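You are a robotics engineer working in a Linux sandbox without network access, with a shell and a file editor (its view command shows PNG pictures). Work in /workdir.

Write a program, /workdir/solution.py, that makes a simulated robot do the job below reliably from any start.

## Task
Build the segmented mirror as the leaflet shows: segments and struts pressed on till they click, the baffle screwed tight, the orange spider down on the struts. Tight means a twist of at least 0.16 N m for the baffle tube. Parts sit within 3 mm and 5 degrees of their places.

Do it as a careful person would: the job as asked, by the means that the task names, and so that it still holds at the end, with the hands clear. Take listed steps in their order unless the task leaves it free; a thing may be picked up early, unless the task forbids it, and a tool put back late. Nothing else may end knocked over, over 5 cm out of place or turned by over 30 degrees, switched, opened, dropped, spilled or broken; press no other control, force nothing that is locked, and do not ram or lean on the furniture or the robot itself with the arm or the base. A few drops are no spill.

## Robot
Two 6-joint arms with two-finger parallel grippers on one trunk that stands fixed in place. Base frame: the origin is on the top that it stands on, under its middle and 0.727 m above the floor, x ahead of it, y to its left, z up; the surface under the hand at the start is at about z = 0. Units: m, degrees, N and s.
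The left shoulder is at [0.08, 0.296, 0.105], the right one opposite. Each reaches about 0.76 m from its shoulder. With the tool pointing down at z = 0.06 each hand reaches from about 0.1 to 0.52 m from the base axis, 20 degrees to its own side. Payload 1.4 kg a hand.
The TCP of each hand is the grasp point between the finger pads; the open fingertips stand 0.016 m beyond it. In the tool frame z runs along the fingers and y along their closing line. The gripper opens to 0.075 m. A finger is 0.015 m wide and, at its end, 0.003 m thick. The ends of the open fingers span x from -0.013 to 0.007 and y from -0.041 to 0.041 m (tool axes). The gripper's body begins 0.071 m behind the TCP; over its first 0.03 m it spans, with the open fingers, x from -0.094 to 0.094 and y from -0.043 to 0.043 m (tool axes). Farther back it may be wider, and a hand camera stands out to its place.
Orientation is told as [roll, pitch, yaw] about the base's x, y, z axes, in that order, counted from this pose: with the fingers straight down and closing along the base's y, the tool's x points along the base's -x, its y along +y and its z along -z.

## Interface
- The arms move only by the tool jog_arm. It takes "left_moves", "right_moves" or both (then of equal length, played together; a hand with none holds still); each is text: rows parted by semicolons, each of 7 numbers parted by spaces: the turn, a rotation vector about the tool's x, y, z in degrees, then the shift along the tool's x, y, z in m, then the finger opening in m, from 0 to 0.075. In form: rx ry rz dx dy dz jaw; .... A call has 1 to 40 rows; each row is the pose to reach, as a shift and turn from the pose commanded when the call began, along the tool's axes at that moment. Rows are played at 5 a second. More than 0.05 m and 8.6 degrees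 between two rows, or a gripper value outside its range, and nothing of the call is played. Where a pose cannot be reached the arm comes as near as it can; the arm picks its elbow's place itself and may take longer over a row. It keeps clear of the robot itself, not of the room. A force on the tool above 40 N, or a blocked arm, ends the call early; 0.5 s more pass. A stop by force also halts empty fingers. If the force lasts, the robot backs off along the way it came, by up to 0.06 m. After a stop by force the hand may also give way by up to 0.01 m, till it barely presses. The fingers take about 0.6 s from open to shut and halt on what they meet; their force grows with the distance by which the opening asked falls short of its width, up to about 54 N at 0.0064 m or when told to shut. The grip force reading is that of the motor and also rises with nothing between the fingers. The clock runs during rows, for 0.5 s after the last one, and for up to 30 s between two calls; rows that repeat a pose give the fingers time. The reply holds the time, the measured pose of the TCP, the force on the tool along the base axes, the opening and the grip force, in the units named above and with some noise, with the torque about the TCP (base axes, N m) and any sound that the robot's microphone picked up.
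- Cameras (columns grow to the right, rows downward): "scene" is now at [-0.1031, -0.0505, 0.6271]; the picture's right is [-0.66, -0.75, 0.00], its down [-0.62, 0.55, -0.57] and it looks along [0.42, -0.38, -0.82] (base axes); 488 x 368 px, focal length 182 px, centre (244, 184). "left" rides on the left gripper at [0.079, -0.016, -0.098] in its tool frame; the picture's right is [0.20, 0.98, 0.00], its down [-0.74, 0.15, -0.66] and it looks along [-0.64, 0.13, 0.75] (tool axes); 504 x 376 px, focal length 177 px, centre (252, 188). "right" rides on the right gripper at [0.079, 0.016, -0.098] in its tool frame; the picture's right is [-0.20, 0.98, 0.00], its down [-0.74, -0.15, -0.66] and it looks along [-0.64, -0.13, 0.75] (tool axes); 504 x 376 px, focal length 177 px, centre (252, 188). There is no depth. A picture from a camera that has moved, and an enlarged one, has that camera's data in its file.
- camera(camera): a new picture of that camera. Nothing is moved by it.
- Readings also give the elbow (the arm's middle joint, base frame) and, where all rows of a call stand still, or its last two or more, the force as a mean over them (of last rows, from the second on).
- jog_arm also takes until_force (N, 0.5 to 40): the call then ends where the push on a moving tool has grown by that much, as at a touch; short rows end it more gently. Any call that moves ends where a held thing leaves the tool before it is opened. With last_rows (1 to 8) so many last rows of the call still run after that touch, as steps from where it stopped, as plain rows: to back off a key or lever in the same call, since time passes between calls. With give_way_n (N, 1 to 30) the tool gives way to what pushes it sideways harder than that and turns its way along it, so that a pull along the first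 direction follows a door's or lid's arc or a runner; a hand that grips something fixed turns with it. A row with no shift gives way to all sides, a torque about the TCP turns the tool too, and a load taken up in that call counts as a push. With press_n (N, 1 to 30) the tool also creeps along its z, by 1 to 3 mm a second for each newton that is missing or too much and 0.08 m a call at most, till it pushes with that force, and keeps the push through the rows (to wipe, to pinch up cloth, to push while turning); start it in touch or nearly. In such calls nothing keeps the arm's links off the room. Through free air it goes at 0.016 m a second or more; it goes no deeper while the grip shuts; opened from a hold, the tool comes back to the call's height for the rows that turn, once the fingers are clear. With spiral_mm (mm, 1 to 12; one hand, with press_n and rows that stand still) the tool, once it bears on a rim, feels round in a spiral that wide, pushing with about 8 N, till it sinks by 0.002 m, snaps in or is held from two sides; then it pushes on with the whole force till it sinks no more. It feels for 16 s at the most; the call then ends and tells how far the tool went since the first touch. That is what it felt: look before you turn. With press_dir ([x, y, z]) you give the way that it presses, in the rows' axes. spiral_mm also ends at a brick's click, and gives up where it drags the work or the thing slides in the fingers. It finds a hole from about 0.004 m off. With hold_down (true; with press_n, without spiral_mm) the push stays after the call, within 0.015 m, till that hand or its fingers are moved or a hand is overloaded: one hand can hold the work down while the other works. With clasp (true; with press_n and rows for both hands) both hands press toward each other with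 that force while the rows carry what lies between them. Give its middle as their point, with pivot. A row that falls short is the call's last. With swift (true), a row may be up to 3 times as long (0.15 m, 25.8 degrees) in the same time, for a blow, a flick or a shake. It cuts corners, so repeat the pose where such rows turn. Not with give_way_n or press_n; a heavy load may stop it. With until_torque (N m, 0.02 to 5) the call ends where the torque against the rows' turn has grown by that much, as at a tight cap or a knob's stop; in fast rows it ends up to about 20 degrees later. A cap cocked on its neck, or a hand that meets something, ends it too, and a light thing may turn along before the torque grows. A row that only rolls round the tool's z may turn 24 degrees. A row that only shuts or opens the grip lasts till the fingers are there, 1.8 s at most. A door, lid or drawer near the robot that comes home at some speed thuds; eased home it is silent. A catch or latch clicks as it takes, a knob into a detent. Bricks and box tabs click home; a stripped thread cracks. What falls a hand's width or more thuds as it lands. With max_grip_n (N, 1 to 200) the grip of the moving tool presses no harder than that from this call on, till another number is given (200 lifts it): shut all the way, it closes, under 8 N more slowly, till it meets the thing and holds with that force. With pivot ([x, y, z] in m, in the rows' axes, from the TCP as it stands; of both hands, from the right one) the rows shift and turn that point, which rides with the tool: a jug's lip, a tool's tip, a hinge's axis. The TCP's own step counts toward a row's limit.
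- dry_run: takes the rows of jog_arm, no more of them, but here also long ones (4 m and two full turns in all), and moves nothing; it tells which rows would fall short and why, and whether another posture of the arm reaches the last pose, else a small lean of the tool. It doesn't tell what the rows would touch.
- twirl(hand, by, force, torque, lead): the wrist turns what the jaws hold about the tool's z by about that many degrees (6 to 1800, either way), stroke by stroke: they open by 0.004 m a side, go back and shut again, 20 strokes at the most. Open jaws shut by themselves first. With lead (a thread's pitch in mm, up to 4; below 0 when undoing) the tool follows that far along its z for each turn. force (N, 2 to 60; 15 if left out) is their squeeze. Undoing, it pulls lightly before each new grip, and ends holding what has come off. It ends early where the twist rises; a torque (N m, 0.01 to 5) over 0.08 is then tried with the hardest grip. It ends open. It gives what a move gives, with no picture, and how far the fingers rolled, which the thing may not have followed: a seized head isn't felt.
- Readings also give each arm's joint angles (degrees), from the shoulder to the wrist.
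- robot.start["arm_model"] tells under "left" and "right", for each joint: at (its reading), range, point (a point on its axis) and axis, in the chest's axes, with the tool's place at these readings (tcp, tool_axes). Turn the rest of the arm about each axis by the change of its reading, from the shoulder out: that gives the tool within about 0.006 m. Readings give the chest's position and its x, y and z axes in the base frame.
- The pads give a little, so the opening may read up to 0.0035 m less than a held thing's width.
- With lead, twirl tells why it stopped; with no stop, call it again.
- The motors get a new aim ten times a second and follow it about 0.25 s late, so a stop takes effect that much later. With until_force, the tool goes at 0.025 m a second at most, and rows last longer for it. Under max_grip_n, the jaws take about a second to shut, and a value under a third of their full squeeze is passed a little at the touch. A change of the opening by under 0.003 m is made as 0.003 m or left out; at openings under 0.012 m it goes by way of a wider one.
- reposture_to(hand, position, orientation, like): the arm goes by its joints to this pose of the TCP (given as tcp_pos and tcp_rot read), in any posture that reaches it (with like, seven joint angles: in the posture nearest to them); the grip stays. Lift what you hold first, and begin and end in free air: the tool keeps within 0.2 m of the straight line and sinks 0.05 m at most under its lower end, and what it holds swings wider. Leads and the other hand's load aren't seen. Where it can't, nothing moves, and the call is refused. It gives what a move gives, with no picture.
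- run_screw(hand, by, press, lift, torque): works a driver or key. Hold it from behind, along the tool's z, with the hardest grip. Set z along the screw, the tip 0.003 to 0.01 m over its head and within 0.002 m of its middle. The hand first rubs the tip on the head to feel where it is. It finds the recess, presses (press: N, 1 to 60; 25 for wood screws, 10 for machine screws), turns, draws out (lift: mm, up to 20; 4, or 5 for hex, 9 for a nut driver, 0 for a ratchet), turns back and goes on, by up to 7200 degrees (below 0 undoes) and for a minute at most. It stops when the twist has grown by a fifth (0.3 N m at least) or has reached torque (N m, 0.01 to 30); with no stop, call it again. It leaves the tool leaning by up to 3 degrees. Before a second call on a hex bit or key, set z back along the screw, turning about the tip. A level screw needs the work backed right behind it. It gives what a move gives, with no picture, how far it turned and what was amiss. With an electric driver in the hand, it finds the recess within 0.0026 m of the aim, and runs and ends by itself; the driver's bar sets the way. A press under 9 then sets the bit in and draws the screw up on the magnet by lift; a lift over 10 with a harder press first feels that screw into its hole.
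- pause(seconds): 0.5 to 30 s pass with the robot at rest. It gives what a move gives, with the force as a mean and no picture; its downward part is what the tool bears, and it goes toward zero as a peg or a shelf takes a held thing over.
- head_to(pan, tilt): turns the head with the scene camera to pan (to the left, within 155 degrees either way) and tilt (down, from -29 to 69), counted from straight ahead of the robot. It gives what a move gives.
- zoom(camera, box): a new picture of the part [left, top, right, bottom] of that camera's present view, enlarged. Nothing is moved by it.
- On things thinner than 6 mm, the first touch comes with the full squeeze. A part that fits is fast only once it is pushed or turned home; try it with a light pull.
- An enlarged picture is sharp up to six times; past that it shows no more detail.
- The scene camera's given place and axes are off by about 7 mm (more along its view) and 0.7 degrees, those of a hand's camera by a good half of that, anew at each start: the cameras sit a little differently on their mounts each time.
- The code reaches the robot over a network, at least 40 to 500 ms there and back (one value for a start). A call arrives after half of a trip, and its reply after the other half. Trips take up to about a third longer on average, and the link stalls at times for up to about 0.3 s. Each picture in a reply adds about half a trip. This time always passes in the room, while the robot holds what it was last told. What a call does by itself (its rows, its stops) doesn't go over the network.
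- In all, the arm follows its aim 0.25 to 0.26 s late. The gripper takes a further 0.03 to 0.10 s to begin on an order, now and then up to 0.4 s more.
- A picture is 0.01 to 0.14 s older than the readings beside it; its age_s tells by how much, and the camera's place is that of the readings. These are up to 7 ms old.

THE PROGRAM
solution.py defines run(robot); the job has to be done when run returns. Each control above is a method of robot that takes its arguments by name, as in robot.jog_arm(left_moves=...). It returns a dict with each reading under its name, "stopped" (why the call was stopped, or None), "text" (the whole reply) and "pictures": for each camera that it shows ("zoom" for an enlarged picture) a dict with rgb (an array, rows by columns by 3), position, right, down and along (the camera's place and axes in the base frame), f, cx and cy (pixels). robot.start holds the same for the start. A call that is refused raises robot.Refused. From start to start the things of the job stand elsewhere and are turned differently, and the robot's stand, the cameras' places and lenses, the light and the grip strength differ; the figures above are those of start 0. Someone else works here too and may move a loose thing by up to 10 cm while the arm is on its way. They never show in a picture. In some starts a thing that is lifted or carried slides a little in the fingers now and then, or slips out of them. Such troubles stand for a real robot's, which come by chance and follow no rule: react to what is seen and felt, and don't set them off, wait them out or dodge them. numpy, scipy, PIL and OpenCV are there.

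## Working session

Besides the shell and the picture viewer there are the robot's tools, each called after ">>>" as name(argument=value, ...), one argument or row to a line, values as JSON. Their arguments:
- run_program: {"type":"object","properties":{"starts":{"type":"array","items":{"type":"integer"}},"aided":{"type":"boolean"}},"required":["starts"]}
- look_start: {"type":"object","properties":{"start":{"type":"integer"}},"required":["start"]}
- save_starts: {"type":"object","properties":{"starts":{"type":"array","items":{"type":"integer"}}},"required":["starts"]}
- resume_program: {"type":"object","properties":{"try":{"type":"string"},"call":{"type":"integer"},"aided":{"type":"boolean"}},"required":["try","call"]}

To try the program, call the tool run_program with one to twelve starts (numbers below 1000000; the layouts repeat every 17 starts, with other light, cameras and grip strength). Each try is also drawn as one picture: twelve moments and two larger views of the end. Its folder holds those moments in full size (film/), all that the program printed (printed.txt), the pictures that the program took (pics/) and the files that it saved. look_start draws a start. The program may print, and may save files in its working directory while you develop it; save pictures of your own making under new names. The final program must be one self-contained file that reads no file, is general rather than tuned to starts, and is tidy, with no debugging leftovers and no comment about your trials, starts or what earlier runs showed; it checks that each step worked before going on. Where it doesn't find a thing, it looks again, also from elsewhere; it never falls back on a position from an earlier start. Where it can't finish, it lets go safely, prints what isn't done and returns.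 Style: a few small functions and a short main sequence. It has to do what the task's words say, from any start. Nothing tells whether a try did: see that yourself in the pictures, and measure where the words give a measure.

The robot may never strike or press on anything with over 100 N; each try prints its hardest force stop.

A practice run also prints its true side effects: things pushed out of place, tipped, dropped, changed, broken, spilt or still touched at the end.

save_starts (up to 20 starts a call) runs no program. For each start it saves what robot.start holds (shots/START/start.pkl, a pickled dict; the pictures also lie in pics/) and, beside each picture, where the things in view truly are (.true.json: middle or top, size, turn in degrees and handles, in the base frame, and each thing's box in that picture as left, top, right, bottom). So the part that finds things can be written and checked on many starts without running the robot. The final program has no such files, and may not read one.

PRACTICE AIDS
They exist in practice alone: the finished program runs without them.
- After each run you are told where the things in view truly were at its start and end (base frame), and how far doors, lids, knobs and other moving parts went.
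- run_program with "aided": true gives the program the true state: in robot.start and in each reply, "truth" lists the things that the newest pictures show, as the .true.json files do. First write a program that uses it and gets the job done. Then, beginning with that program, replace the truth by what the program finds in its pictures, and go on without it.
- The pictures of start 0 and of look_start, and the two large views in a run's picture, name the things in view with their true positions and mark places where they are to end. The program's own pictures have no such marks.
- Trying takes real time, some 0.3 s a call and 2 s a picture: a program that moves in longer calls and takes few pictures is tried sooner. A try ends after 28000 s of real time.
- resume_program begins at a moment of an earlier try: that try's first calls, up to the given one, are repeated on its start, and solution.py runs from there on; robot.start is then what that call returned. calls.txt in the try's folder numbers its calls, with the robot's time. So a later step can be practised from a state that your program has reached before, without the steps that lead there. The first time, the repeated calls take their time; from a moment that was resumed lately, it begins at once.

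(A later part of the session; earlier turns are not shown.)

```bash
cd /workdir && cat dev/a_geom.py dev/b_parts.py dev/c_vision.py
```

```text
"""Builds the segmented mirror with the arm that stands nearest to its backplate.

Every part is found in pictures by fitting its outline, is measured again in the fingers,
and is then set on its place as the hand camera sees it. Lengths are in metres.
"""
import copy
import itertools
import re
from dataclasses import dataclass

import cv2
import numpy as np
from scipy import ndimage
from scipy.optimize import least_squares
from scipy.spatial import ConvexHull
from scipy.spatial.transform import Rotation

DEG = np.pi / 180
UP = np.array([0.0, 0.0, 1.0])
inv = np.linalg.inv
norm = np.linalg.norm


# ---------------------------------------------------------------- poses

def pose(shift=(0, 0, 0), turn=(0, 0, 0)):
    """A 4x4 pose from a shift and a rotation vector."""
    T = np.eye(4)
    T[:3, :3] = cv2.Rodrigues(np.array(turn, float))[0]
    T[:3, 3] = shift
    return T


def upright(place, yaw=0.0):
    return pose(place, (0, 0, yaw))


def turned(T, *degrees):
    """A pose turned about its own z by each of these angles."""
    return [T @ upright((0, 0, 0), angle * DEG) for angle in degrees]


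def grid(span, step, axes=((1, 0, 0), (0, 1, 0))):
    """Shifts that fill a square."""
    marks = np.arange(-span, span + 1e-9, step)
    return np.array(list(itertools.product(marks, marks))) @ axes


def raised(T, height):
    return pose((0, 0, height)) @ T


def backed(tool, distance):
    return tool @ pose(-UP * distance)


def turn_of(T):
    return Rotation.from_matrix(T[..., :3, :3]).as_rotvec()


def yaw_of(T):
    return np.arctan2(T[1, 0], T[0, 0])


def tilt_of(T):
    return np.arccos(np.clip(T[2, 2], -1, 1))


def bearing(v):
    return np.arctan2(v[1], v[0])


def polar(radius, angle, z=0.0):
    return np.array([radius * np.cos(angle), radius * np.sin(angle), z])


def wrapped(angle, period=2 * np.pi):
    return (angle + period / 2) % period - period / 2


def apply(T, points):
    return np.asarray(points) @ T[:3, :3].T + T[:3, 3]


def apart(A, B):
    """The level distance between two poses."""
    return norm(A[:2, 3] - B[:2, 3])


# ---------------------------------------------------------------- shapes

class Solid:
    """A convex piece of a thing. Its colour tells how its outline shows; None only hides."""

    def __init__(self, corners, colour=None):
        self.corners, self.colour = np.array(corners, float), colour
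        self.planes = np.unique(ConvexHull(self.corners).equations.round(7), axis=0)
        self.middle = self.corners.mean(0)
        self.radius = norm(self.corners - self.middle, axis=1).max()

    def gap(self, points):
        """How far points lie outside, at the least."""
        return (points @ self.planes[:, :3].T + self.planes[:, 3]).max(-1)

    def depth(self, origin, rays):
        """How far along each ray the solid begins; infinite where it is missed."""
        slope = rays @ self.planes[:, :3].T
        reach = -(self.planes[:, :3] @ origin + self.planes[:, 3]) / (slope + 1e-12)
        enter = np.where(slope < 0, reach, 0).max(1)
        return np.where(enter < np.where(slope >= 0, reach, np.inf).min(1), enter, np.inf)


def lathe(profile, colour=None, at=(0, 0, 0), sides=24, phase=0.0):
    """A solid round a vertical axis, from (radius, height) pairs."""
    angles = phase + np.arange(sides) * 2 * np.pi / sides
    return Solid([polar(r, a, z) + at for r, z in profile for a in angles], colour)


def rod(radius, bottom, top, colour=None, **more):
    return lathe([(radius, bottom), (radius, top)], colour, **more)


def block(xs, ys, zs, colour=None, yaw=0.0):
    return Solid(apply(upright((0, 0, 0), yaw), list(itertools.product(xs, ys, zs))), colour)


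def box_round(T, solids, margin):
    """The corners of a box round a thing."""
    corners = np.vstack([solid.corners for solid in solids])
    return apply(T, list(itertools.product(*zip(corners.min(0) - margin, corners.max(0) + margin))))


def placed(T, solids):
    return [Solid(apply(T, solid.corners), solid.colour) for solid in solids]


def row_of_balls(a, b, radius, count):
    return [(*p, radius) for p in np.linspace(a, b, count)]
from a_geom import *  #dev


# ---------------------------------------------------------------- the kit

# The backplate's x axis points to the socket that is nearest to the leaflet.
PLATE_TOP = 0.029
PEGS = [upright(polar(0.052, a * DEG, 0.003), a * DEG) for a in range(-90, 270, 60)]
SOCKETS = [upright(polar(0.090, a * DEG, 0.001)) for a in (0, 120, 240)]
PLATE = [rod(0.1049, -0.0089, -0.0011, "white", sides=48), rod(0.011, 0, 0.012)]
for spot in (peg[:3, 3] * (1, 1, 0) for peg in PEGS):
    PLATE += [rod(0.01495, -0.0003, 0.003, "dark", at=spot), rod(0.008, 0, 0.011, at=spot, sides=6)]
for spot in (socket[:3, 3] * (1, 1, 0) for socket in SOCKETS):
    PLATE += [rod(0.010, 0, 0.0178, at=spot), rod(0.0062, 0.0179, 0.018, "dark", at=spot)]

HEXAGON = [lathe([(0.0283, 0), (0.02872, 0.0004), (0.02872, 0.0157), (0.0284, 0.016)], "gold", sides=6, phase=30 * DEG)]
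TUBE = [lathe([(0.017, 0), (0.0174, 0.032), (0.0174, 0.055), (0.0164, 0.056)], "dark")]
STICK = [rod(0.0058, 0, 0.018), rod(0.0058, 0.018, 0.108, "dark"), rod(0.0058, 0.108, 0.1145, "white"),
         rod(0.0033, 0.1145, 0.128, sides=12)]
STAR = [lathe([(0.016, 0), (0.016, 0.025), (0.0142, 0.027)], "orange")]
for arm_angle in (0, 120 * DEG, 240 * DEG):
    STAR += [block((0.012, 0.083), (-0.0019, 0.0019), (0, 0.0085), "orange", arm_angle),
             rod(0.0091, 0, 0.0082, "orange", at=polar(0.09, arm_angle))]

CUPS = [pose((x, 0, 0.005)) for x in (-0.05, 0, 0.05)]
RACK = [block((-0.084, 0.084), (-0.0235, 0.0235), (0, 0.005), "blue")]
RACK += [rod(0.0119, 0, 0.024, "blue", at=cup[:3, 3]) for cup in CUPS]


def printed(across, up, colour):
    """A patch of the leaflet's face, from its edges along and up the face."""
    face = pose((0, -0.0965, 0), (63 * DEG, 0, 0))
    layers = (0, 0.001) if colour == "card" else (0.001, 0.002)
    return Solid(apply(face, list(itertools.product(across, up, layers))), colour)


TENT = [Solid([(x, y, z) for x in (-0.21, 0.21) for y, z in ((-0.0965, 0), (0.0965, 0), (0.039, 0.266))])]
PAGE = [printed((-0.21, 0.21), (0, 0.297), "card"), printed((-0.197, 0.088), (0.272, 0.291), "dark")]
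PAGE += [printed((x - 0.026, x + 0.026), (y - 0.016, y + 0.016), "gold") for x, y in (
    (-0.038, 0.208), (0.050, 0.200), (0.149, 0.189), (-0.151, 0.042), (-0.048, 0.042), (0.052, 0.056))]
PAGE += [printed((0.125, 0.177), (0.032, 0.084), "gold")]


@dataclass(eq=False)
class Kind:
    """A kind of thing, with what it takes to find it."""
    name: str
    solids: list
    turns: int          # how many of its turns about its upright axis look alike
    colour: str         # from afar it is a patch of this colour,
    height: float       # at this height
    size: float         # and of about this radius
    yaw_step: float     # in degrees, when it is searched for
    rivals: list        # turns or shifts of it that look nearly alike


@dataclass(eq=False)
class Grip:
    """A way to hold a part, in the part's axes, with angles in degrees."""
    tip: np.ndarray     # where the fingertips go
    width: float
    headings: tuple     # of the hand, to be repeated in each turn of the part that looks alike
    tilts: tuple        # of the hand, the best first
    depth: float = 0.0  # how far the fingertips reach past their point


@dataclass(eq=False)
class Part(Kind):
    """A kind of part, with what it takes to grip it and to put it on."""
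    balls: list
    length: float
    leans: tuple        # in degrees, how it may lie after a fall
    grips: list         # the first one puts it on; the others only bring it to a better spot
    standoff: float     # how far back from a grip the hand is well clear of it
    lead: float         # how far above its place it first meets what it goes on
    mark: tuple = ()    # tells its ends apart: points on fine detail, plain points, and their least contrast


def circles(radii, heights):
    return [polar(r, a * DEG, z) for r in radii for z in heights for a in range(0, 360, 7)]


def end_for_end(length):
    return pose(UP * length, (np.pi, 0, 0))


ROUND = 24
STEEPEST = 66   # with a hand that leans more, a part can only be laid on its side
BACKPLATE = Kind("backplate", PLATE, 3, "white", PLATE_TOP, 0.08, 5, [upright((0, 0, 0), 60 * DEG)])
FULL_RACK = Kind("strut rack", RACK + [solid for cup in CUPS for solid in placed(cup, STICK)],
                 2, "dark", 0.03, 0.04, 6, [pose((x, 0, 0)) for x in (-0.05, 0.05)])
SEGMENT = Part("mirror segment", HEXAGON, 6, "gold", 0.012, 0.025, 15, [],
               balls=[(*polar(0.02, a * DEG, 0.008), 0.01) for a in range(30, 390, 60)],
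               length=0.016, leans=(0, 20, 40, 90), standoff=0.065, lead=0.008,
               grips=[Grip(UP * 0.0055, 0.05, (30,), (10, 0, 20, 28, -10)),
                      Grip(UP * 0.0055, 0.05, (30,), (-20, -30, 37, -40, 45)),
                      Grip(UP * 0.0105, 0.05, (30,), (140, -140, -130))],
               mark=(circles((0.006, 0.0075, 0.009), [0.001]), circles((0.014, 0.017, 0.02), [0.001]), 6))
BAFFLE = Part("baffle tube", TUBE, ROUND, "dark", 0.03, 0.02, 360, [],
              balls=row_of_balls((0, 0, 0.015), (0, 0, 0.04), 0.02, 3),
              length=0.056, leans=(0, 90), standoff=0.045, lead=0.012,
              grips=[Grip(UP * 0.036, 0.035, (0,), (0, 10)),
                     Grip(UP * 0.036, 0.035, (0,), (20, -20, 35, -35, 45)),
                     Grip(UP * 0.036, 0.035, (0,), (55, 60, 90, -90), 0.006),
                     Grip(UP * 0.02, 0.035, (0,), (135, -135), 0.004)],
              mark=(circles([0.0162], (0.038, 0.043, 0.048)), circles([0.0162], (0.008, 0.013, 0.018)), 1.5))
STRUT = Part("strut", STICK, ROUND, "dark", 0.006, 0.01, 360, [end_for_end(0.128)],
             balls=row_of_balls((0, 0, 0.006), (0, 0, 0.122), 0.007, 12),
             length=0.128, leans=(0, 60, 75, 90, 105, 120), standoff=0.085, lead=0.018,
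             grips=[Grip(UP * 0.07, 0.012, (0,), (20, 30, 10, 35, 40, 0)),
                    Grip(UP * 0.07, 0.012, (0,), (-20, 55, 65, 90, -90), 0.002)])
SPIDER = Part("spider", STAR, 3, "orange", 0.02, 0.02, 4, [],
              balls=[ball for socket in SOCKETS
                     for ball in row_of_balls(UP * 0.008, socket[:3, 3] + UP * 0.004, 0.01, 7)],
              length=0.027, leans=(0, 20), standoff=0.05, lead=0.014,
              grips=[Grip(UP * 0.013, 0.032, range(0, 120, 15), (20, 10, 30, 40, 0)),
                     Grip(UP * 0.013, 0.032, range(0, 120, 15), (-20,)),
                     Grip(polar(0.09, 0, -0.0005), 0.018, range(130, 231, 10), (30, 38, 45))])


# The work place: the wall in the backplate's axes, the robot's mast in its own.
WALL = [block((0.42, 0.6), (-1, 1), (-0.1, 1))]
MAST = [rod(0.055, 0, 0.04), Solid([polar(0.048, a) + at for a in range(7) for at in ((0, 0, 0), (-0.12, 0, 0.5))])]
ARM_FOOT = [rod(0.05, 0, 0.09), block((-0.04, 0.04), (-0.105, 0.105), (0, 0.006))]
SHOULDER = [lathe([(0.055, 0), (0.07, 0.08), (0.07, 0.135), (0.04, 0.165)], sides=12)]
from a_geom import *  #dev


# ---------------------------------------------------------------- fitting shapes to pictures

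class View:
    """A picture with its camera's pose, and the bodies (pose, solids) that may hide things."""

    def __init__(self, picture, camera, bodies=()):
        self.rgb = np.asarray(picture["rgb"], np.float32)
        self.f, self.centre = picture["f"], np.array([picture["cx"], picture["cy"]]) - 0.5
        self.camera, self.bodies = camera, list(bodies)
        red, green, blue = self.channels = cv2.split(cv2.GaussianBlur(self.rgb, (0, 0), 0.7))
        self.cues = {"dark": -np.maximum(np.maximum(red, green), blue) / 128,
                     "white": red / 128, "blue": -red / 128,
                     "gold": 0.5 * np.tanh(4 * (red - blue) / (red + blue + 60)),
                     "glare": np.maximum(np.minimum(red, green) - 225, 0) / 50,
                     "orange": 3 * (red - np.maximum(green, blue)) / (red + green + 60)}
        self.cues["card"] = self.cues["gold"]

    def unhidden(self):
        bare = copy.copy(self)
        bare.bodies = []
        return bare

    def pixels(self, points):
        local = (np.asarray(points) - self.camera[:3, 3]) @ self.camera[:3, :3]
        return self.f * local[..., :2] / np.maximum(local[..., 2:], 1e-3) + self.centre

    def rays(self, pixels):
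        flat = (pixels - self.centre) / self.f
        return np.c_[flat, np.ones(len(flat))] @ self.camera[:3, :3].T

    def inside(self, pixels, margin=0):
        size = np.array(self.rgb.shape[1::-1]) - 1
        return ((pixels >= margin) & (pixels <= size - margin)).all(-1)

    def first_hit(self, pixels, bodies):
        """For each pixel the nearest solid of these bodies (or None), and its depth."""
        rays = self.rays(pixels)
        hit, depth = np.full(len(rays), None), np.full(len(rays), np.inf)
        for T, solids in bodies:
            origin, local = apply(inv(T), self.camera[:3, 3]), rays @ T[:3, :3]
            for solid in solids:
                d = solid.depth(origin, local)
                hit[d < depth], depth = solid, np.minimum(depth, d)
        return hit, depth


def told_camera(picture):
    T = np.eye(4)
    axes = np.array([picture["right"], picture["down"], picture["along"]]).T
    T[:3, :3], T[:3, 3] = Rotation.from_matrix(axes).as_matrix(), picture["position"]
    return T


def photograph(robot, camera, whole, points=None):
    """A new picture, enlarged as far as these points stay in it. whole is the camera's full view."""
    size = np.array(whole.rgb.shape[1::-1])
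    pixels = np.clip([(0, 0), size] if points is None else whole.pixels(points), 0, size)
    half = size / 2 * max((np.ptp(pixels, axis=0) / size).max(), 1 / 6)
    if half[0] > 0.42 * size[0]:
        return robot.camera(camera=camera)["pictures"][camera]
    middle = np.clip((pixels.min(0) + pixels.max(0)) / 2, half, size - half)
    box = [int(round(edge)) for edge in (*(middle - half), *(middle + half))]
    return robot.zoom(camera=camera, box=box)["pictures"]["zoom"]


def silhouette(view, T, solid, spacing):
    """Evenly spaced points of a solid's outline, with their outward directions in the picture."""
    world = apply(T, solid.corners)
    if ((world - view.camera[:3, 3]) @ view.camera[:3, 2]).min() < 0.005:
        return np.zeros((0, 3)), np.zeros((0, 2))
    flat = view.pixels(world)
    loop = cv2.convexHull(flat.astype(np.float32), returnPoints=False)[:, 0]
    loop = np.r_[loop, loop[0]]
    sides = np.diff(flat[loop], axis=0)
    run = np.r_[0, np.cumsum(norm(sides, axis=1) + 1e-9)]
    marks = np.linspace(0, run[-1], int(np.clip(run[-1] / spacing, 12, 200)), endpoint=False)
    side = np.searchsorted(run, marks, "right") - 1
    share = ((marks - run[side]) / np.diff(run)[side])[:, None]
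    points = solid.corners[loop[side]] * (1 - share) + solid.corners[loop[side + 1]] * share
    return points, sides[side][:, ::-1] * (1, -1) / np.diff(run)[side, None]


def outline(view, T, solids, spacing=3, margin=2.0):
    """The part of a thing's outline that should show: points, outward directions, colours."""
    pieces = [(s, *silhouette(view, T, s, spacing)) for s in solids if s.colour]
    owner = np.concatenate([np.full(len(p), s) for s, p, _ in pieces])
    points, out = np.vstack([p[1] for p in pieces]), np.vstack([p[2] for p in pieces])
    world = apply(T, points)
    keep = view.inside(view.pixels(world), 3)
    owner, points, out, world = owner[keep], points[keep], out[keep], world[keep]
    pixels, bodies = view.pixels(world), [(T, solids), *view.bodies]
    within, _ = view.first_hit(pixels - out * min(margin, 1.0), bodies)
    beyond, depth = view.first_hit(pixels + out * margin, bodies)
    own_depth = (world - view.camera[:3, 3]) @ view.camera[:3, 2]
    colour = np.array([s.colour for s in owner], object)
    behind = np.array([s.colour if s else "" for s in beyond], object)
    keep = (within == owner) & (depth > own_depth - 0.006) & (behind != colour)
    return points[keep], out[keep], colour[keep]


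def sample(image, pixels):
    return ndimage.map_coordinates(image, [pixels[..., 1], pixels[..., 0]], order=1, mode="nearest")


def drops(view, colours, inner, outer):
    """How much more of its colour each outline point has at its inner pixels than at its outer ones."""
    drop = np.zeros(inner.shape[:-1])
    for colour in set(colours):
        own = colours == colour
        across = lambda cue: sample(view.cues[cue], inner[own]) - sample(view.cues[cue], outer[own])
        drop[own] = across(colour) + (np.maximum(across("glare"), 0) if colour == "gold" else 0)
    return drop


def edges(view, pixels, out, colours, reach):
    """How far out from each pixel its colour ends, and whether such an edge is there."""
    steps = np.arange(-reach - 2.5, reach + 2.6, 0.5)
    across = pixels[:, None] + steps[:, None] * out[:, None]
    drop, steps = drops(view, colours, across[:, :-4], across[:, 4:]), steps[2:-2]
    rows = np.arange(len(drop))[:, None]
    best = (drop * (1 - 0.4 * (steps / (reach + 0.5)) ** 2))[:, 3:-3].argmax(1)[:, None] + 3
    found = (drop[rows, best] > np.maximum(drop[rows, best + (-1, 1)] - 0.01, 0.06)).all(1)
    rgb = np.stack([sample(channel, across) for channel in view.channels], -1)
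    change = norm(rgb[:, :-4] - rgb[:, 4:], axis=2)
    best += change[rows, best + np.arange(-2, 3)].argmax(1)[:, None] - 2
    a, b, c = change[rows, best + (-1, 0, 1)].T
    return steps[best[:, 0]] + 0.5 * np.clip(0.5 * (c - a) / np.maximum(2 * b - a - c, 1e-6), -0.5, 0.5), found


@dataclass
class Fit:
    pose: np.ndarray
    share: float    # of the outline that should show, the part that lies on an edge
    count: float    # outline points that lie on an edge


def strength(found):
    return found.share * max(found.count, 0)


def fit(views, guess, solids, spread, reach=0.004):
    """Move a thing from a guess until its outline lies on the edges in the views.

    spread tells how far it may be off, in its own axes: three shifts, then three turns.
    """
    x, spread = np.zeros(6), np.array(spread, float)
    moved = lambda y: guess @ pose(y[:3] * spread[:3], y[3:] * spread[3:])
    for narrowing in (1, 0.7, 0.45, 0.25, 0.1, 0):
        slopes, gaps, scales, expected = [], [], [], 0
        for view in views:
            T = moved(x)
            span = max(2.0, narrowing * reach * view.f / norm(T[:3, 3] - view.camera[:3, 3]))
            points, out, colours = outline(view, T, solids)
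            pixels = view.pixels(apply(T, points))
            gap, found = edges(view, pixels, out, colours, span)
            nudged = [view.pixels(apply(moved(x + 0.01 * e), points)) for e in np.eye(6)]
            slopes.append(((np.array(nudged) - pixels) * out).sum(2).T[found] / 0.01)
            gaps.append(gap[found])
            scales.append(np.full(found.sum(), span / 2))
            expected += len(points)
        slope, gap, scale = np.vstack(slopes), np.concatenate(gaps), np.concatenate(scales)
        step = np.zeros(6)
        for _ in range(6):
            weight = 1.5 / (1 + ((gap - slope @ step) / scale) ** 2)
            step = np.linalg.solve(slope.T * weight @ slope + np.eye(6), slope.T * weight @ gap - x)
        x += step
    count = int((abs(gap - slope @ step) < 1.2).sum())
    return Fit(moved(x), count / max(expected, 1), count)


def votes(view, T, solids, shifts, band):
    """For each shift of a thing, how many points of its outline part its colour from another; and of how many."""
    band = max(1.5, band * view.f / norm(T[:3, 3] - view.camera[:3, 3]))
    points, out, colours = outline(view, T, solids, spacing=max(3, band))
    pixels = view.pixels(apply(T, points)[:, None] + shifts)
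    drop = drops(view, colours, pixels - band * out[:, None], pixels + band * out[:, None])
    return (np.tanh(drop / 0.3) * view.inside(pixels)).sum(0), len(points)


def slide(views, guesses, solids, shifts, band=0.003):
    """The guess, with one of the shifts, at which a thing's colours match best."""
    best = Fit(guesses[0], 0, 0)
    for T in guesses:
        count, expected = map(sum, zip(*(votes(view, T, solids, shifts, band) for view in views)))
        best = max(best, Fit(pose(shifts[count.argmax()]) @ T, count.max() / max(expected, 1), count.max()), key=strength)
    return best


def spots(view, colour, height, size, centre, radius):
    """Places round a centre where a patch of this colour and size stands out, the plainest first."""
    pitch = 0.004
    axis = np.arange(-radius, radius, pitch)
    grid = np.stack(np.broadcast_arrays(centre[0] + axis[:, None], centre[1] + axis, height), -1)
    pixels = view.pixels(grid)
    top = sample(view.cues[colour], pixels)
    contrast = ndimage.gaussian_filter(top, 0.5 * size / pitch) - ndimage.gaussian_filter(top, size / pitch)
    peaks = (contrast == ndimage.maximum_filter(contrast, int(2 * size / pitch))) & (contrast > 0.02)
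    peaks &= view.inside(pixels) & (np.hypot(axis[:, None], axis) < radius)
    places = grid[peaks][np.argsort(-contrast[peaks])]
    in_front = view.first_hit(view.pixels(places), view.bodies)[1]
    return places[in_front > (places - view.camera[:3, 3]) @ view.camera[:3, 2]] * (1, 1, 0)
```

```bash
cd /workdir && cat dev/d_arm.py dev/e_plan.py
```

```text
from c_vision import *  #dev
from b_parts import *  #dev


# ---------------------------------------------------------------- the arm

OPEN = 0.075
LINK_RADIUS = 0.045
JOINTS = [0, 1, 3, 4, 5, 6]
POINTING_DOWN = pose(turn=(0, np.pi, 0))


class Trouble(Exception):
    """A step did not work out."""


def finger_level(height, jaw, side):
    """The corners of a finger's cross-section at a height above its tip."""
    thick = np.interp(height, [0, 0.027, 0.076], [0.0029, 0.007, 0.0259])
    return [(x, side * (jaw / 2 + y), 0.014 - height)
            for x in (0.0055 + 0.031 * height, -0.0068 - 0.86 * height)
            for y in (0.043 * height - 0.0002, thick)]


def hand_solids(jaw, colour=None):
    pieces = [(0, 0.027, colour), (0.027, 0.055, colour), (0.055, 0.082, None)]
    fingers = [Solid(finger_level(a, jaw, side) + finger_level(b, jaw, side), c)
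               for side in (1, -1) for a, b, c in pieces]
    return fingers + [block((-0.094, 0.012), (-0.055, 0.055), (-0.17, -0.06))]


def hand_balls(jaw, camera):
    """Balls (x, y, z, radius) that fill the hand, in the tool's axes."""
    balls = row_of_balls((-0.044, 0, -0.11), (-0.044, 0, -0.17), 0.033, 3)
    balls += row_of_balls((-0.02, camera[1], -0.11), camera + (0, 0, -0.008), 0.009, 7)
    balls += [(*(camera + (0.005, 0, -0.006)), 0.019)]
    for y in (-0.036, -0.012, 0.012, 0.036):
        balls += row_of_balls((-0.078, y, -0.082), (-0.004, y, -0.082), 0.018, 5)
    for side, height in itertools.product((1, -1), (0.002, 0.01, 0.019, 0.03, 0.043, 0.057, 0.072)):
        corners = np.array(finger_level(height, jaw, side))
        radius = abs(corners[1, 1] - corners[0, 1]) / 2 + 0.0005
        front, back = corners[:2].mean(0) - (radius / 2, 0, 0), corners[2:].mean(0) + (radius, 0, 0)
        balls += row_of_balls(front, back, radius, 3 + int(height / 0.015))
    return np.array(balls)


class Chain:
    """The kinematics of one arm, for many postures at once."""

    def __init__(self, start, side):
        model, chest = start["arm_model"][side], np.array(start["chest position"])
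        self.rest, self.limits = np.radians(model["at"])[JOINTS], np.radians(model["range"])[JOINTS]
        self.points, axes = np.array(model["point"])[JOINTS] + chest, np.array(model["axis"])[JOINTS]
        self.axes = axes / norm(axes, axis=1)[:, None]
        self.home = pose(model["tcp"] + chest, Rotation.from_matrix(model["tool_axes"]).inv().as_rotvec())
        self.base = self.points[0] * (1, 1, 0)

    def frames(self, q):
        """The tool's poses, and the joints' points and axes."""
        q = np.atleast_2d(q)
        R, shift, points, axes = np.tile(np.eye(3), (len(q), 1, 1)), np.zeros((len(q), 3)), [], []
        for point, axis, angle in zip(self.points, self.axes, (q - self.rest).T[:, :, None, None]):
            points.append(R @ point + shift)
            axes.append(R @ axis)
            K = np.cross(np.eye(3), axis)
            R = R @ (np.eye(3) + np.sin(angle) * K + (1 - np.cos(angle)) * K @ K)
            shift = points[-1] - R @ point
        T = np.tile(np.eye(4), (len(q), 1, 1))
        T[:, :3, :3], T[:, :3, 3] = R, shift
        return T @ self.home, np.stack(points, 1), np.stack(axes, 1)

    def solve(self, goals, seed=None):
        """Postures for the poses, and whether each pose is reached."""
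        goals = np.reshape(goals, (-1, 4, 4))
        q = np.tile(np.radians([0, 15, 100, 45, 90, 0]) if seed is None else seed, (len(goals), 1))
        if seed is None:
            wrist = goals[:, :3] @ (-0.044, 0, -0.17, 1) - self.base
            way = np.arctan2(wrist[:, 1], wrist[:, 0]) - bearing(self.points[3] - self.base)
            q[:, 0] = self.rest[0] + way * self.axes[0, 2]
        for _ in range(30):
            T, points, axes = self.frames(q)
            miss = np.c_[goals[:, :3, 3] - T[:, :3, 3], 0.1 * turn_of(goals @ inv(T))]
            if abs(miss).max() < 1e-6:
                break
            slope = np.concatenate([np.cross(axes, T[:, None, :3, 3] - points), 0.1 * axes], 2)
            step = np.linalg.solve(slope @ slope.swapaxes(1, 2) + 1e-5 * np.eye(6), slope @ miss[..., None])
            q = q + step[..., 0] / np.maximum(1, abs(step).max(1) / 0.5)
        return q, norm(miss, axis=1) < 2e-4

    def burden(self, q):
        """The torque of the arm's own weight on each joint."""
        _, points, axes = self.frames(q)
        load = np.zeros(points.shape[:2])
        for joint, mass, centre in ((1, 1.4, points[:, 1:3].mean(1)), (2, 1.0, points[:, 2:4].mean(1)),
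                                    (3, 0.5, points[:, 4]), (5, 0.9, points[:, 5] - 0.03 * axes[:, 5] * self.axes[5, 2])):
            moment = np.cross(centre[:, None] - points[:, :joint + 1], -9.8 * mass * UP)
            load[:, :joint + 1] += (moment * axes[:, :joint + 1]).sum(2)
        return load


class Arm:
    """One arm, moved by where its tool truly is: its readings are put right by what it has seen."""

    def __init__(self, robot, side):
        self.robot, self.side, self.chain = robot, side, Chain(robot.start, side)
        self.error, self.sightings, self.heard = np.zeros(18), [], []
        self.q, self.jaw = self.chain.rest, OPEN
        self.note(robot.start)
        self.aim = self.read
        self.lens = robot.start["pictures"][side]
        self.told_mount = self.mount = inv(self.read) @ told_camera(self.lens)

    def note(self, reply):
        self.reply = reply
        turn = Rotation.from_euler("xyz", reply[self.side + "_tcp_rot"], degrees=True).as_rotvec()
        self.read = pose(reply[self.side + "_tcp_pos"], turn) @ POINTING_DOWN
        self.width = reply[self.side + "_gripper_width"]
        self.force, self.twist = np.array(reply[self.side + "_contact_force"]), reply[self.side + "_ft_torque"][2]
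        self.take_posture(self.read, np.radians(reply[self.side + "_joint angles"])[JOINTS])
        self.heard += re.findall(r"heard: (.*)", reply["text"])
        return reply

    def take_posture(self, read, seed):
        self.read_q = self.chain.solve(read, seed)[0][0]
        self.q = self.read_q + self.offsets(self.read_q)[0]
        self.tool = self.chain.frames(self.q)[0][0]

    def offsets(self, q, error=None):
        """How far the joints truly stand from their readings."""
        error = self.error if error is None else error
        return error[:6] + error[6:12] * self.chain.burden(q)

    def motor_angles(self, q):
        return q - self.offsets(q - self.offsets(q))

    def reaches(self, goals, seed=None):
        """Postures for the poses, and whether each lies well within the joints' ranges."""
        q, ok = self.chain.solve(goals, seed)
        room = abs(self.motor_angles(q) - self.chain.limits.mean(1)) - np.ptp(self.chain.limits, axis=1) / 2
        return q, ok & (room.max(1) < -2 * DEG) & (q[:, 2] > 22 * DEG) & (q[:, 2] < 157 * DEG)

    def calibrate(self, plate):
        """Fit the joints' errors and the backplate's pose to all sightings of the backplate."""
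        q, seen = (np.array(column) for column in zip(*self.sightings))
        doubt = np.r_[np.array([0.7, 1.5, 1.5, 3, 3, 3, 0.1, 0.15, 0.2, 0.5, 0.5, 0.1]) * DEG,
                      [0.001] * 3, [0.4 * DEG] * 3]

        def misfit(x):
            error = x[:18] * doubt
            cameras = self.chain.frames(q + self.offsets(q, error))[0] @ pose(error[12:15], error[15:]) @ self.mount
            miss = inv(moved(x)) @ cameras @ seen
            return np.r_[miss[:, :3, 3].ravel() / 0.0007, turn_of(miss).ravel() / (0.25 * DEG), x[:18]]

        moved = lambda x: upright(np.r_[plate[:2, 3] + 0.01 * x[18:20], PLATE_TOP], yaw_of(plate) + 0.01 * x[20])
        x = least_squares(misfit, np.r_[self.error / doubt, 0, 0, 0], loss="soft_l1", f_scale=3, max_nfev=12).x
        self.error = x[:18] * doubt
        self.take_posture(self.read, self.read_q)
        return moved(x)

    def tool_at(self, read_q):
        return self.chain.frames(read_q + self.offsets(read_q))[0][0]

    def camera(self, read_q=None):
        tool = self.tool if read_q is None else self.tool_at(read_q)
        return tool @ pose(self.error[12:15], self.error[15:]) @ self.mount

    def find_fingers(self):
        """Learn where the hand camera truly sits from the outline of the open fingers."""
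        fingers = hand_solids(self.width, "dark")
        view = self.look(apply(self.tool, [(x, y, 0) for x in (-0.025, 0.025) for y in (-0.06, 0.06)]))
        view.camera, view.bodies = self.mount, []
        rough = max((slide([view], [pose(UP * z)], fingers, grid(0.012, 0.0015), 0.001)
                     for z in np.arange(-0.012, 0.013, 0.003)), key=lambda match: match.share)
        seen = fit([view], rough.pose, fingers, [0.004] * 3 + [1e-5] * 3, 0.002)
        print("    fingers", fmt(seen.pose), rough.share, seen.share)  #dbg
        if seen.share > 0.4:
            self.mount = inv(seen.pose) @ self.mount

    def send(self, aims, **options):
        """Play commanded poses as rows; tell whether they were played to the end."""
        for first in range(0, len(aims), 40):
            part = aims[first:first + 40]
            rows = [np.r_[turn_of(T) / DEG, T[:3, 3], self.jaw] for T in inv(self.aim) @ part]
            text = ";".join(" ".join(f"{value:.5f}" for value in row) for row in rows)
            reply = self.note(self.robot.jog_arm(**{self.side + "_moves": text}, **options))
            short = bool(reply["stopped"]) or "out of reach" in reply["text"]
            self.aim = self.read if short or "press_n" in options else part[-1]
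            if short:
                return False
        return True

    def follow(self, postures, pace=1.0, **options):
        """Go through the postures, starting and stopping gently."""
        line = np.vstack([np.linspace(a, b, 25) for a, b in zip([self.q, *postures], postures)])
        T = self.chain.frames(line)[0]
        hops = inv(T[:-1]) @ T[1:]
        effort = np.maximum(norm(hops[:, :3, 3], axis=1) / 0.03, norm(turn_of(hops), axis=1) / (6 * DEG))
        run = np.r_[0, np.cumsum(effort / pace + 1e-9)]
        count = int(run[-1]) + 3
        speeds = np.minimum(np.minimum(np.arange(count) + 1, np.arange(count, 0, -1)), 3)
        marks = np.cumsum(np.r_[speeds, 0]) / speeds.sum() * run[-1]
        q = np.array([np.interp(marks, run, joint) for joint in line.T]).T
        arrived = self.send(self.chain.frames(self.motor_angles(q))[0], **options)
        lag = inv(self.aim) @ self.read
        if norm(lag[:3, 3]) > 0.006 or norm(turn_of(lag)) > 2 * DEG:
            self.aim = self.read
        return arrived

    def line(self, goal, count=6):
        """Postures along the straight way to a pose."""
        hop = inv(self.tool) @ goal
        shares = np.arange(1, count + 1) / count
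        return self.chain.solve([self.tool @ pose(s * hop[:3, 3], s * turn_of(hop)) for s in shares], self.q)[0]

    def shift(self, goal, pace=0.5, **options):
        return self.follow(self.line(goal), pace, **options)

    def settle(self, goal, point=(0, 0, 0), within=0.0005):
        """Work off the joints' friction until a point that rides with the tool is where it should be."""
        for _ in range(8):
            miss = inv(self.tool) @ goal
            shift, turn = apply(miss, point) - point, turn_of(miss)
            if norm(shift) < within and norm(turn) < 0.5 * DEG:
                break
            turn = turn * (norm(turn) > 0.35 * DEG)
            step = pose(point + shift, turn) @ pose(np.negative(point))
            self.send([self.aim @ step] * 2)

    def grip(self, jaw, force=200):
        self.jaw = jaw
        return self.send([self.aim] * 3, max_grip_n=force)

    def solids(self):
        """The whole arm, roughly, in the base's axes."""
        joints = self.chain.frames(self.q)[1][0, 1:]
        cube = 0.04 * np.array(list(itertools.product((-1, 1), repeat=3)))
        links = [Solid(np.vstack([a + cube, b + cube])) for a, b in zip(joints, joints[1:])]
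        return links + placed(self.tool, hand_solids(self.jaw) + [block((0, 0.1), (-0.035, 0.035), (-0.125, -0.085))])

    def look(self, points=None, bodies=()):
        """A picture from the hand camera, enlarged round these points if any are given."""
        picture = photograph(self.robot, self.side, View(self.lens, self.camera()), points)
        self.take_posture(told_camera(picture) @ inv(self.told_mount), self.read_q)
        return View(picture, self.camera(), [(self.tool, hand_solids(self.width)), *bodies])


def grasp_pose(tip, heading, tilt=0.0):
    """The tool's pose with the middle of its fingertips at a point, leaning out along a heading."""
    return upright(tip, heading) @ pose(turn=(0, -tilt, 0)) @ POINTING_DOWN @ pose((0.0006, 0, -0.014))
from d_arm import *  #dev


# ---------------------------------------------------------------- keeping clear

def room_round(poses, balls, bodies, links=None):
    """For each pose, the least room between the bodies and balls (x, y, z, radius) that ride with it."""
    centres, radii = balls[:, :3] @ poses[:, :3, :3].swapaxes(1, 2) + poses[:, None, :3, 3], balls[:, 3]
    if links is not None:
        centres, radii = np.concatenate([centres, links], 1), np.r_[radii, [LINK_RADIUS] * links.shape[1]]
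    radii = np.broadcast_to(radii, centres.shape[:2])
    room = np.full(radii.shape, 0.05)
    for place, solids in bodies:
        local = apply(inv(place), centres)
        for solid in solids:
            near = ((local - solid.middle) ** 2).sum(2) < (solid.radius + radii + 0.05) ** 2
            room[near] = np.minimum(room[near], solid.gap(local[near]) - radii[near])
    return room.min(1)


def clearance(arm, postures, balls, bodies):
    """For each posture, the least room between the bodies and the arm with these balls at its tool."""
    tools, joints, _ = arm.chain.frames(postures)
    links = [np.linspace(joints[:, k], joints[:, k + 1], count, axis=1) for k, count in ((1, 6), (2, 6), (3, 2))]
    return room_round(tools, balls, bodies, np.concatenate(links, 1)[:, 3:])


def ways(arm, goal):
    """Ways to a posture, the shortest first: straight, or with the arm drawn in or up as it swings."""
    drawn = [grasp_pose(arm.chain.base + polar(r, 0, z), 0, tilt * DEG)
             for r in (0.11, 0.16, 0.22, 0.28, 0.35, 0.42, 0.5) for z in (0.06, 0.09, 0.12, 0.15, 0.19, 0.24, 0.3)
             for tilt in (0, 20, 40, 60)]
    folds, ok = arm.reaches(drawn)
    options = [[goal]]
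    for fold in folds[ok]:
        first, last = (np.r_[q[0], fold[1:5], q[5]] for q in (arm.q, goal))
        options += [[(first + last) / 2, goal], [first, goal], [last, goal], [first, last, goal]]
    length = lambda way: norm(np.diff([arm.q, *way], axis=0) * (1, 1, 1, 0.6, 0.6, 0.3), axis=1).sum()
    return sorted(options, key=length)


def route(arm, goal, balls, bodies, margin=0.025):
    """A way to a posture that keeps a margin from the bodies, or as much of it as its ends do."""
    ends = clearance(arm, [arm.q, goal], balls, bodies) - 0.002
    options = ways(arm, goal)
    for wanted in (margin, margin / 3):
        for way in options:
            for hop in (12 * DEG, 2 * DEG):
                line = np.vstack([np.linspace(a, b, 2 + int(abs(b - a).max() / hop))
                                  for a, b in zip([arm.q, *way], way)])
                gone = np.array([abs(line - end).max(1) for end in (arm.q, goal)])
                needed = np.minimum((ends[:, None] + 0.02 * gone).min(0), wanted)
                if (clearance(arm, line, balls, bodies) < needed).any():
                    break
            else:
                return way
    raise Trouble("no clear way for the arm")


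def draw_in(arm):
    """Lift the hand and draw it straight back toward its shoulder."""
    radius = norm(arm.tool[:2, 3] - arm.chain.base[:2])
    folds = arm.reaches([grasp_pose(arm.chain.base + (r, 0, 0.165), 0, 15 * DEG) for r in (radius - 0.015, 0.17)])[0]
    arm.follow([np.r_[arm.q[0], fold[1:5], arm.q[5] * share] for fold, share in zip(folds, (1, 0))])
```

```bash
cd /workdir && cat dev/f_find.py
```

```text
from e_plan import *  #dev


# ---------------------------------------------------------------- finding things

def pinpoint(view, guess, kind, depth, solids=None):
    """Fit a thing that stands upright, starting from a rough guess whose height is good to a depth."""
    solids, twist = solids or kind.solids, 8 * (kind.turns != ROUND)
    T = slide([view], turned(guess, *range(-twist, twist + 1, 2)), solids, grid(0.02, 0.0025)).pose
    T = fit([view], T, solids, (0.01, 0.01, depth, 0.005, 0.005, 0.1), 0.005).pose
    return fit([view], T, solids, (0.003, 0.003, depth / 2, 0.005, 0.005, 0.05), 0.002)


def likeness(view, T, solids):
    """How well a thing's colours match at a pose; little, if most of it cannot be seen there."""
    shown = len(outline(view, T, solids)[0])
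    whole = len(outline(view.unhidden(), T, solids)[0])
    return slide([view], [T], solids, grid(0, 1), 0.002).share * min(1, shown / max(0.6 * whole, 12))


def search(look, kind, centre, radius, wanted=1, allowed=lambda T: True):
    """Up to so many things of a kind round a centre: spotted in a whole picture, proved in a close one."""
    whole, found = look(), []
    places = spots(whole, kind.colour, kind.height, kind.size, centre, radius)
    guesses = [upright(place + UP * PLATE_TOP * (kind is BACKPLATE)) for place in places]
    yaws = np.arange(0, 360 / kind.turns, kind.yaw_step)
    rough = [slide([whole], turned(T, *yaws), kind.solids, grid(0.8 * kind.size, 0.004), 0.004)
             for T in list(filter(allowed, guesses))[:wanted + 11]]
    for match in sorted(rough, key=lambda m: -m.share)[:wanted + 2]:
        T = match.pose
        if match.share > 0.2 and len(found) < wanted and allowed(T) and all(apart(T, F) > 0.04 for F in found):
            view = look(box_round(T, kind.solids, 0.03))
            refine = lambda guess: pinpoint(view, guess, kind, 0.008 if kind is BACKPLATE else 0.0003)
            best = refine(T)
            best = max([best] + [refine(best.pose @ rival) for rival in kind.rivals], key=strength)
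            print("   ", kind.name, round(match.share, 2), fmt(best.pose), round(best.share, 2), best.count, round(likeness(view, best.pose, kind.solids), 2))  #dbg
            if best.share + likeness(view, best.pose, kind.solids) > 1.1:
                found.append(best.pose)
    return found


def resting(attitude, part):
    """A part's pose as it rests in this attitude with its middle over the origin."""
    T = attitude @ pose(-UP * part.length / 2)
    return raised(T, -min(apply(T, solid.corners)[:, 2].min() for solid in part.solids))


def fallen_poses(part, lean):
    """The ways that a part may lie on the origin, leaning by so many degrees."""
    spins = np.arange(0, 360 / part.turns, max(part.yaw_step, 8)) if lean < 60 else [0]
    headings = range(0, 360, 10 if len(spins) == 1 else 40) if lean else [0]
    return np.array([resting(spun, part) for heading in headings
                     for spun in turned(upright((0, 0, 0), heading * DEG) @ pose(turn=(0, lean * DEG, 0)), *spins)])


def squared(T):
    """The pose made quite upright, if it stands nearly so on the bench."""
    return upright(T[:3, 3], yaw_of(T)) if tilt_of(T) < 7 * DEG and T[2, 3] < 0.009 else T


def wrong_way_round(view, T, part):
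    """Whether the fine detail that marks one end of a part shows at its other end."""
    fine = ndimage.gaussian_gradient_magnitude(np.log(view.rgb.sum(2) + 30), 1.0)

    def detail(place, points):
        points = apply(place, points)
        pixels = view.pixels(points)
        sunk = (points - view.camera[:3, 3]) @ view.camera[:3, 2] - view.first_hit(pixels, [(place, part.solids), *view.bodies])[1]
        shown = view.inside(pixels, 3) & (sunk < 0.003)
        return np.median(sample(fine, pixels[shown])) + 1e-4 if shown.sum() > 5 else np.nan

    if not part.mark:
        return False
    marked, plain, least = part.mark
    right, wrong = (detail(place, marked) / detail(place, plain) for place in (T, T @ end_for_end(part.length)))
    print("    ends", right, wrong)  #dbg
    return wrong > least or right < least / 2.3


def fit_fallen(views, guess, part, doubt=1.0):
    """Fit a part that may lie anyhow."""
    middle = pose(UP * part.length / 2)
    spread = doubt * np.array([0.005] * 3 + [0.15, 0.15, 1e-4 if part.turns == ROUND else 0.15])
    found = fit(views, guess @ middle, placed(inv(middle), part.solids), spread, 0.006 * doubt)
    return Fit(found.pose @ inv(middle), found.share, found.count)


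def find_leaflet(views, plate):
    """The backplate's pose with its x axis toward the leaflet, and the leaflet's pose."""
    options = []
    for frame, across in itertools.product(turned(plate, 0, 120, 240), np.arange(-0.16, 0.17, 0.08)):
        guesses = turned(frame @ pose((0.225, across, -PLATE_TOP)), *range(-102, -77, 4))
        options.append((slide(views, guesses, PAGE, grid(0.048, 0.008), 0.008), frame))
    match, frame = max(options, key=lambda option: strength(option[0]))
    print("    leaflet", fmt(inv(frame) @ match.pose), match.share, match.count, sorted(round(strength(o[0])) for o in options)[-6:])  #dbg
    if match.share < 0.15:
        raise Trouble("the leaflet was not found")
    return frame, fit(views, match.pose, PAGE, (0.01, 0.01, 0.001, 0.002, 0.002, 0.05), 0.008).pose


@dataclass(eq=False)
class Thing:
    kind: Kind
    pose: np.ndarray
    views: tuple = ()   # that show how it lies, if it has fallen


class Bench:
    """What stands where, as the working arm has it, and the looking that keeps this up to date."""

    def __init__(self, robot):
        self.robot, self.arms = robot, [Arm(robot, side) for side in ("left", "right")]
        self.scene, self.skew = robot.start["pictures"]["scene"], np.eye(4)
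        self.fixed = [(np.eye(4), MAST)] + [(pose(arm.chain.base), ARM_FOOT) for arm in self.arms]
        self.arm = self.plate = self.rack = self.held = self.grip = None
        self.built, self.loose, self.stands, self.tried = list(PLATE), [], [], []

    def bodies(self, without=()):
        """All that may hide something or be run into, but for the working arm."""
        bodies = self.fixed + [(np.eye(4), arm.solids()) for arm in self.arms if arm is not self.arm]
        bodies += [(T, solids) for T, solids in ((self.plate, self.built), (self.rack, RACK)) if T is not None]
        return [body for body in bodies + [(thing.pose, thing.kind.solids) for thing in self.loose]
                if not any(body[0] is T for T in without)]

    def obstacles(self, without=(), level=0.0):
        """The same with the bench's top, which counts as high as a strut until the rack is found."""
        top = block((-1, 1), (-1, 1), (-0.1, 0.135 if self.rack is None else level))
        return self.bodies(without) + [(np.eye(4), [top]), (self.plate, WALL), (pose(self.arm.chain.base), SHOULDER)]

    def from_above(self, points=None):
        picture = photograph(self.robot, "scene", View(self.scene, self.skew @ told_camera(self.scene)), points)
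        if points is None:
            self.scene = picture
        own = [(np.eye(4), self.arm.solids())] if self.arm else []
        return View(picture, self.skew @ told_camera(picture), self.bodies() + own)

    def from_hand(self, points=None, without=()):
        return self.arm.look(points, self.bodies(without))

    def go(self, goal, load=(), room=-0.002):
        """Bring the tool to a pose by a clear way."""
        posture, ok = self.arm.reaches(goal)
        balls = np.vstack([hand_balls(self.arm.jaw, self.arm.mount[:3, 3]), *load])
        if not ok[0] or clearance(self.arm, posture, balls, self.obstacles())[0] < room:
            raise Trouble("a pose is out of reach")
        if not self.arm.follow(route(self.arm, posture[0], balls, self.obstacles())):
            raise Trouble("the arm was stopped on its way")

    def find_backplate(self):
        """Draw both arms in, find the backplate and choose the arm that stands nearest to it."""
        for arm in self.arms:
            draw_in(arm)
        pan, tilt = self.robot.start["head pan, tilt"]
        for turn in (0, 45, -45, 90, -90):
            if turn:
                self.robot.head_to(pan=float(np.clip(pan + turn, -150, 150)), tilt=55)
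            for self.plate in search(self.from_above, BACKPLATE, (0.25, 0), 0.6):
                self.skew = pose(UP * (PLATE_TOP - self.plate[2, 3]))
                self.plate = upright(apply(self.skew, self.plate[:3, 3]), yaw_of(self.plate))
                self.arm = min(self.arms, key=lambda arm: apart(pose(arm.chain.base), self.plate))
                return
        raise Trouble("the backplate was not found")

    def calibrate(self):
        """Learn the arm's errors from views of the backplate, and find the leaflet in the same views."""
        arm, first, views = self.arm, self.plate, []
        heading = bearing(self.plate[:3, 3] - arm.chain.base)
        for back, height, yaw, tilt in ((0.01, 0.16, 0, 15), (0.01, 0.085, 0, 0), (0, 0.08, 75, 0),
                                        (0, 0.08, -75, 0), (0, 0.1, 0, 28), (0.01, 0.165, 0, 15)):
            tip = self.plate[:3, 3] * (1, 1, 0) - polar(back, heading, -height)
            arm.follow(arm.reaches(grasp_pose(tip, heading + yaw * DEG, tilt * DEG))[0])
            if len(views) == 1:
                arm.find_fingers()
            views.append((arm.look(), arm.read_q))
            if len(views) > 1:
                self.sight_backplate(views[-1][0], first=not arm.sightings)
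        for view, read_q in views:
            view.camera = arm.camera(read_q)
            view.bodies = [(arm.tool_at(read_q), hand_solids(OPEN)), (self.plate, PLATE)]
        first = upright(first[:3, 3], yaw_of(self.plate) - wrapped(yaw_of(self.plate) - yaw_of(first), 60 * DEG))
        self.skew = self.plate @ inv(first) @ self.skew
        self.plate, leaflet = find_leaflet([view for view, _ in views[1:]] + [self.from_above()], self.plate)
        self.fixed.append((leaflet, TENT))

    def sight_backplate(self, view, first):
        """Fit the backplate in a view of the hand camera and put the arm's errors right by it."""
        starts = itertools.product((0, 60), (-0.012, 0, 0.012)) if first else [(0, 0)]
        guesses = [raised(T, rise) for turn, rise in starts for T in turned(self.plate, *range(turn - 6, turn + 7, 3))]
        rough, spread = slide([view], guesses, PLATE, grid(0.036 if first else 0.021, 0.003)), [0.01] * 3 + [0.05] * 3
        seen = max((fit([view], fit([view], T, PLATE, spread, 0.006).pose, PLATE, spread, 0.002)
                    for T in turned(rough.pose, 0, 60)[:1 + first]), key=strength)
        print("    plate", fmt(seen.pose), round(rough.share, 2), round(seen.share, 2), seen.count)  #dbg
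        if seen.share > 0.7:
            self.arm.sightings.append((self.arm.read_q, inv(view.camera) @ seen.pose))
            self.plate = self.arm.calibrate(seen.pose)

    def holds(self, T, room):
        """Whether a known body comes as near as this to a point."""
        return any(solid.gap(apply(inv(place), T[:3, 3])) < room for place, solids in self.bodies() for solid in solids)

    def free_for(self, T, room=0.012):
        """Whether a thing that is not yet known could stand here."""
        local = apply(inv(self.plate), T[:3, 3])
        return -0.32 < local[0] < 0.36 and norm(local[:2]) > 0.098 + room and not self.holds(raised(T, 0.01), room)

    def look_for(self, kind, wanted, look):
        """Search one view for more things of a kind, and note them."""
        for T in search(look, kind, self.plate[:2, 3], 0.58, wanted, self.free_for) if wanted > 0 else []:
            self.stands.append(T[:3, 3].copy())
            if kind is FULL_RACK:
                self.rack = T
                self.loose += [Thing(STRUT, T @ cup) for cup in CUPS]
            else:
                self.loose.append(Thing(kind, T))

    def missing(self, kind, count):
        return int(self.rack is None) if kind is FULL_RACK else count - sum(t.kind is kind for t in self.loose)

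    def views_of(self, point):
        """Pictures of a point's surroundings from the hand camera, from three sides."""
        heading, views = bearing(point - self.arm.chain.base), []
        for turn in (60, 0, -60):
            for tilt, distance in itertools.product((10, 30, -15, 45), (0.14, 0.1, 0.19)):
                try:
                    self.go(backed(grasp_pose(point, heading + turn * DEG, tilt * DEG), distance), room=0.015)
                except Trouble:
                    continue
                views.append(self.from_hand())
                break
        return views

    def suspects(self, views, part, centre, radius):
        """Patches of a part's colour that no known thing accounts for."""
        places = []
        for view in views:
            found = spots(view, part.colour, 0.012, part.size, centre, radius)
            hits = view.first_hit(view.pixels(found + 0.012 * UP), view.bodies)[0]
            for place in [p for p, hit in zip(found, hits) if not hit or hit.colour not in (part.colour, None)][:4]:
                if all(norm(place - other) > max(0.02, part.length / 3) for other in places):
                    places.append(place)
        return places

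    def find_fallen(self, part, views, places):
        """The best fit of a part that lies anyhow near one of these places, on the bench or on the backplate."""
        rough, top = [], 0.16 if part is SPIDER else 0.052
        for place, lean in itertools.product(places, part.leans):
            heights = np.arange(0, top if apart(pose(place), self.plate) < 0.16 else 0.01, 0.008)
            shifts = (grid(max(0.024, 0.4 * part.length), 0.004) + UP * heights[:, None, None]).reshape(-1, 3)
            rough.append(slide(views, pose(place) @ fallen_poses(part, lean), part.solids, shifts, 0.004))
        fits = [fit_fallen(views, fit_fallen(views, match.pose @ rival, part).pose, part, 0.4)
                for match in sorted(rough, key=strength)[-6:] for rival in [np.eye(4), *part.rivals]]
        for f in sorted(fits, key=strength): print("    fallen", fmt(f.pose @ pose(UP * part.length / 2)), round(f.share, 2), f.count, self.holds(f.pose @ pose(UP * part.length / 2), -0.001))  #dbg
        fits = [found for found in fits if not self.holds(found.pose @ pose(UP * part.length / 2), -0.001)]
        return max(fits, key=strength, default=Fit(None, 0, 0))

    def seek(self, part, last_seen):
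        """Find a part that has been dropped or moved: close by at first, then wherever the scene camera hints."""
        for point in itertools.chain([apply(last_seen, UP * part.length / 2) * (1, 1, 0)], self.hints(part)):
            views = self.views_of(point + 0.015 * UP)
            SEEKS.append((part.name, point, [v.index for v in views], truth(self.robot, ""), [t.pose for t in self.loose]))  #dbg
            checkpoint(self, f"seek{len(SEEKS)}", views)  #dbg
            found = views and self.find_fallen(part, views, [point] + self.suspects(views, part, point, 0.16))
            if found and found.share > 0.55:
                self.loose.append(Thing(part, squared(found.pose), tuple(views)))
                return

    def hints(self, part):
        """Places where the scene camera sees something like a stray part, the likeliest first."""
        view = self.from_above()
        places = [p for p in self.suspects([view], part, self.plate[:2, 3], 0.55) if self.free_for(pose(p), 0)]
        guesses = [T for lean in part.leans for T in fallen_poses(part, lean)]
        shifts = grid(max(0.024, 0.4 * part.length), 0.004)
        matches = [slide([view], pose(place) @ guesses, part.solids, shifts, 0.004) for place in places]
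        for match in sorted(matches, key=strength, reverse=True)[:3]:
            yield apply(match.pose, UP * part.length / 2) * (1, 1, 0)

    def step_back(self, swing):
        """Draw the hand in and up, swung by so many degrees from the backplate; tell whether it got there."""
        heading = bearing(self.plate[:3, 3] - self.arm.chain.base) + swing * DEG
        for radius in (0.18, 0.25):
            try:
                self.go(grasp_pose(self.arm.chain.base + polar(radius, heading, 0.175), heading, 20 * DEG), room=0.015)
            except Trouble:
                continue
            return True
        return False

    def survey(self, needs):
        """Look round with both cameras, from one place after another, until these things are known."""
        for swing in (None, 45, -45, 90, -90, 20, -20, 0):
            if swing is not None and not self.step_back(swing):
                continue
            for look in (self.from_above, self.from_hand):
                whole = look()
                for kind, count in needs.items():
                    whole.bodies = self.bodies() + whole.bodies
                    self.look_for(kind, self.missing(kind, count), lambda p=None: whole if p is None else look(p))
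                if all(self.missing(*need) <= 0 for need in needs.items()):
                    return
```

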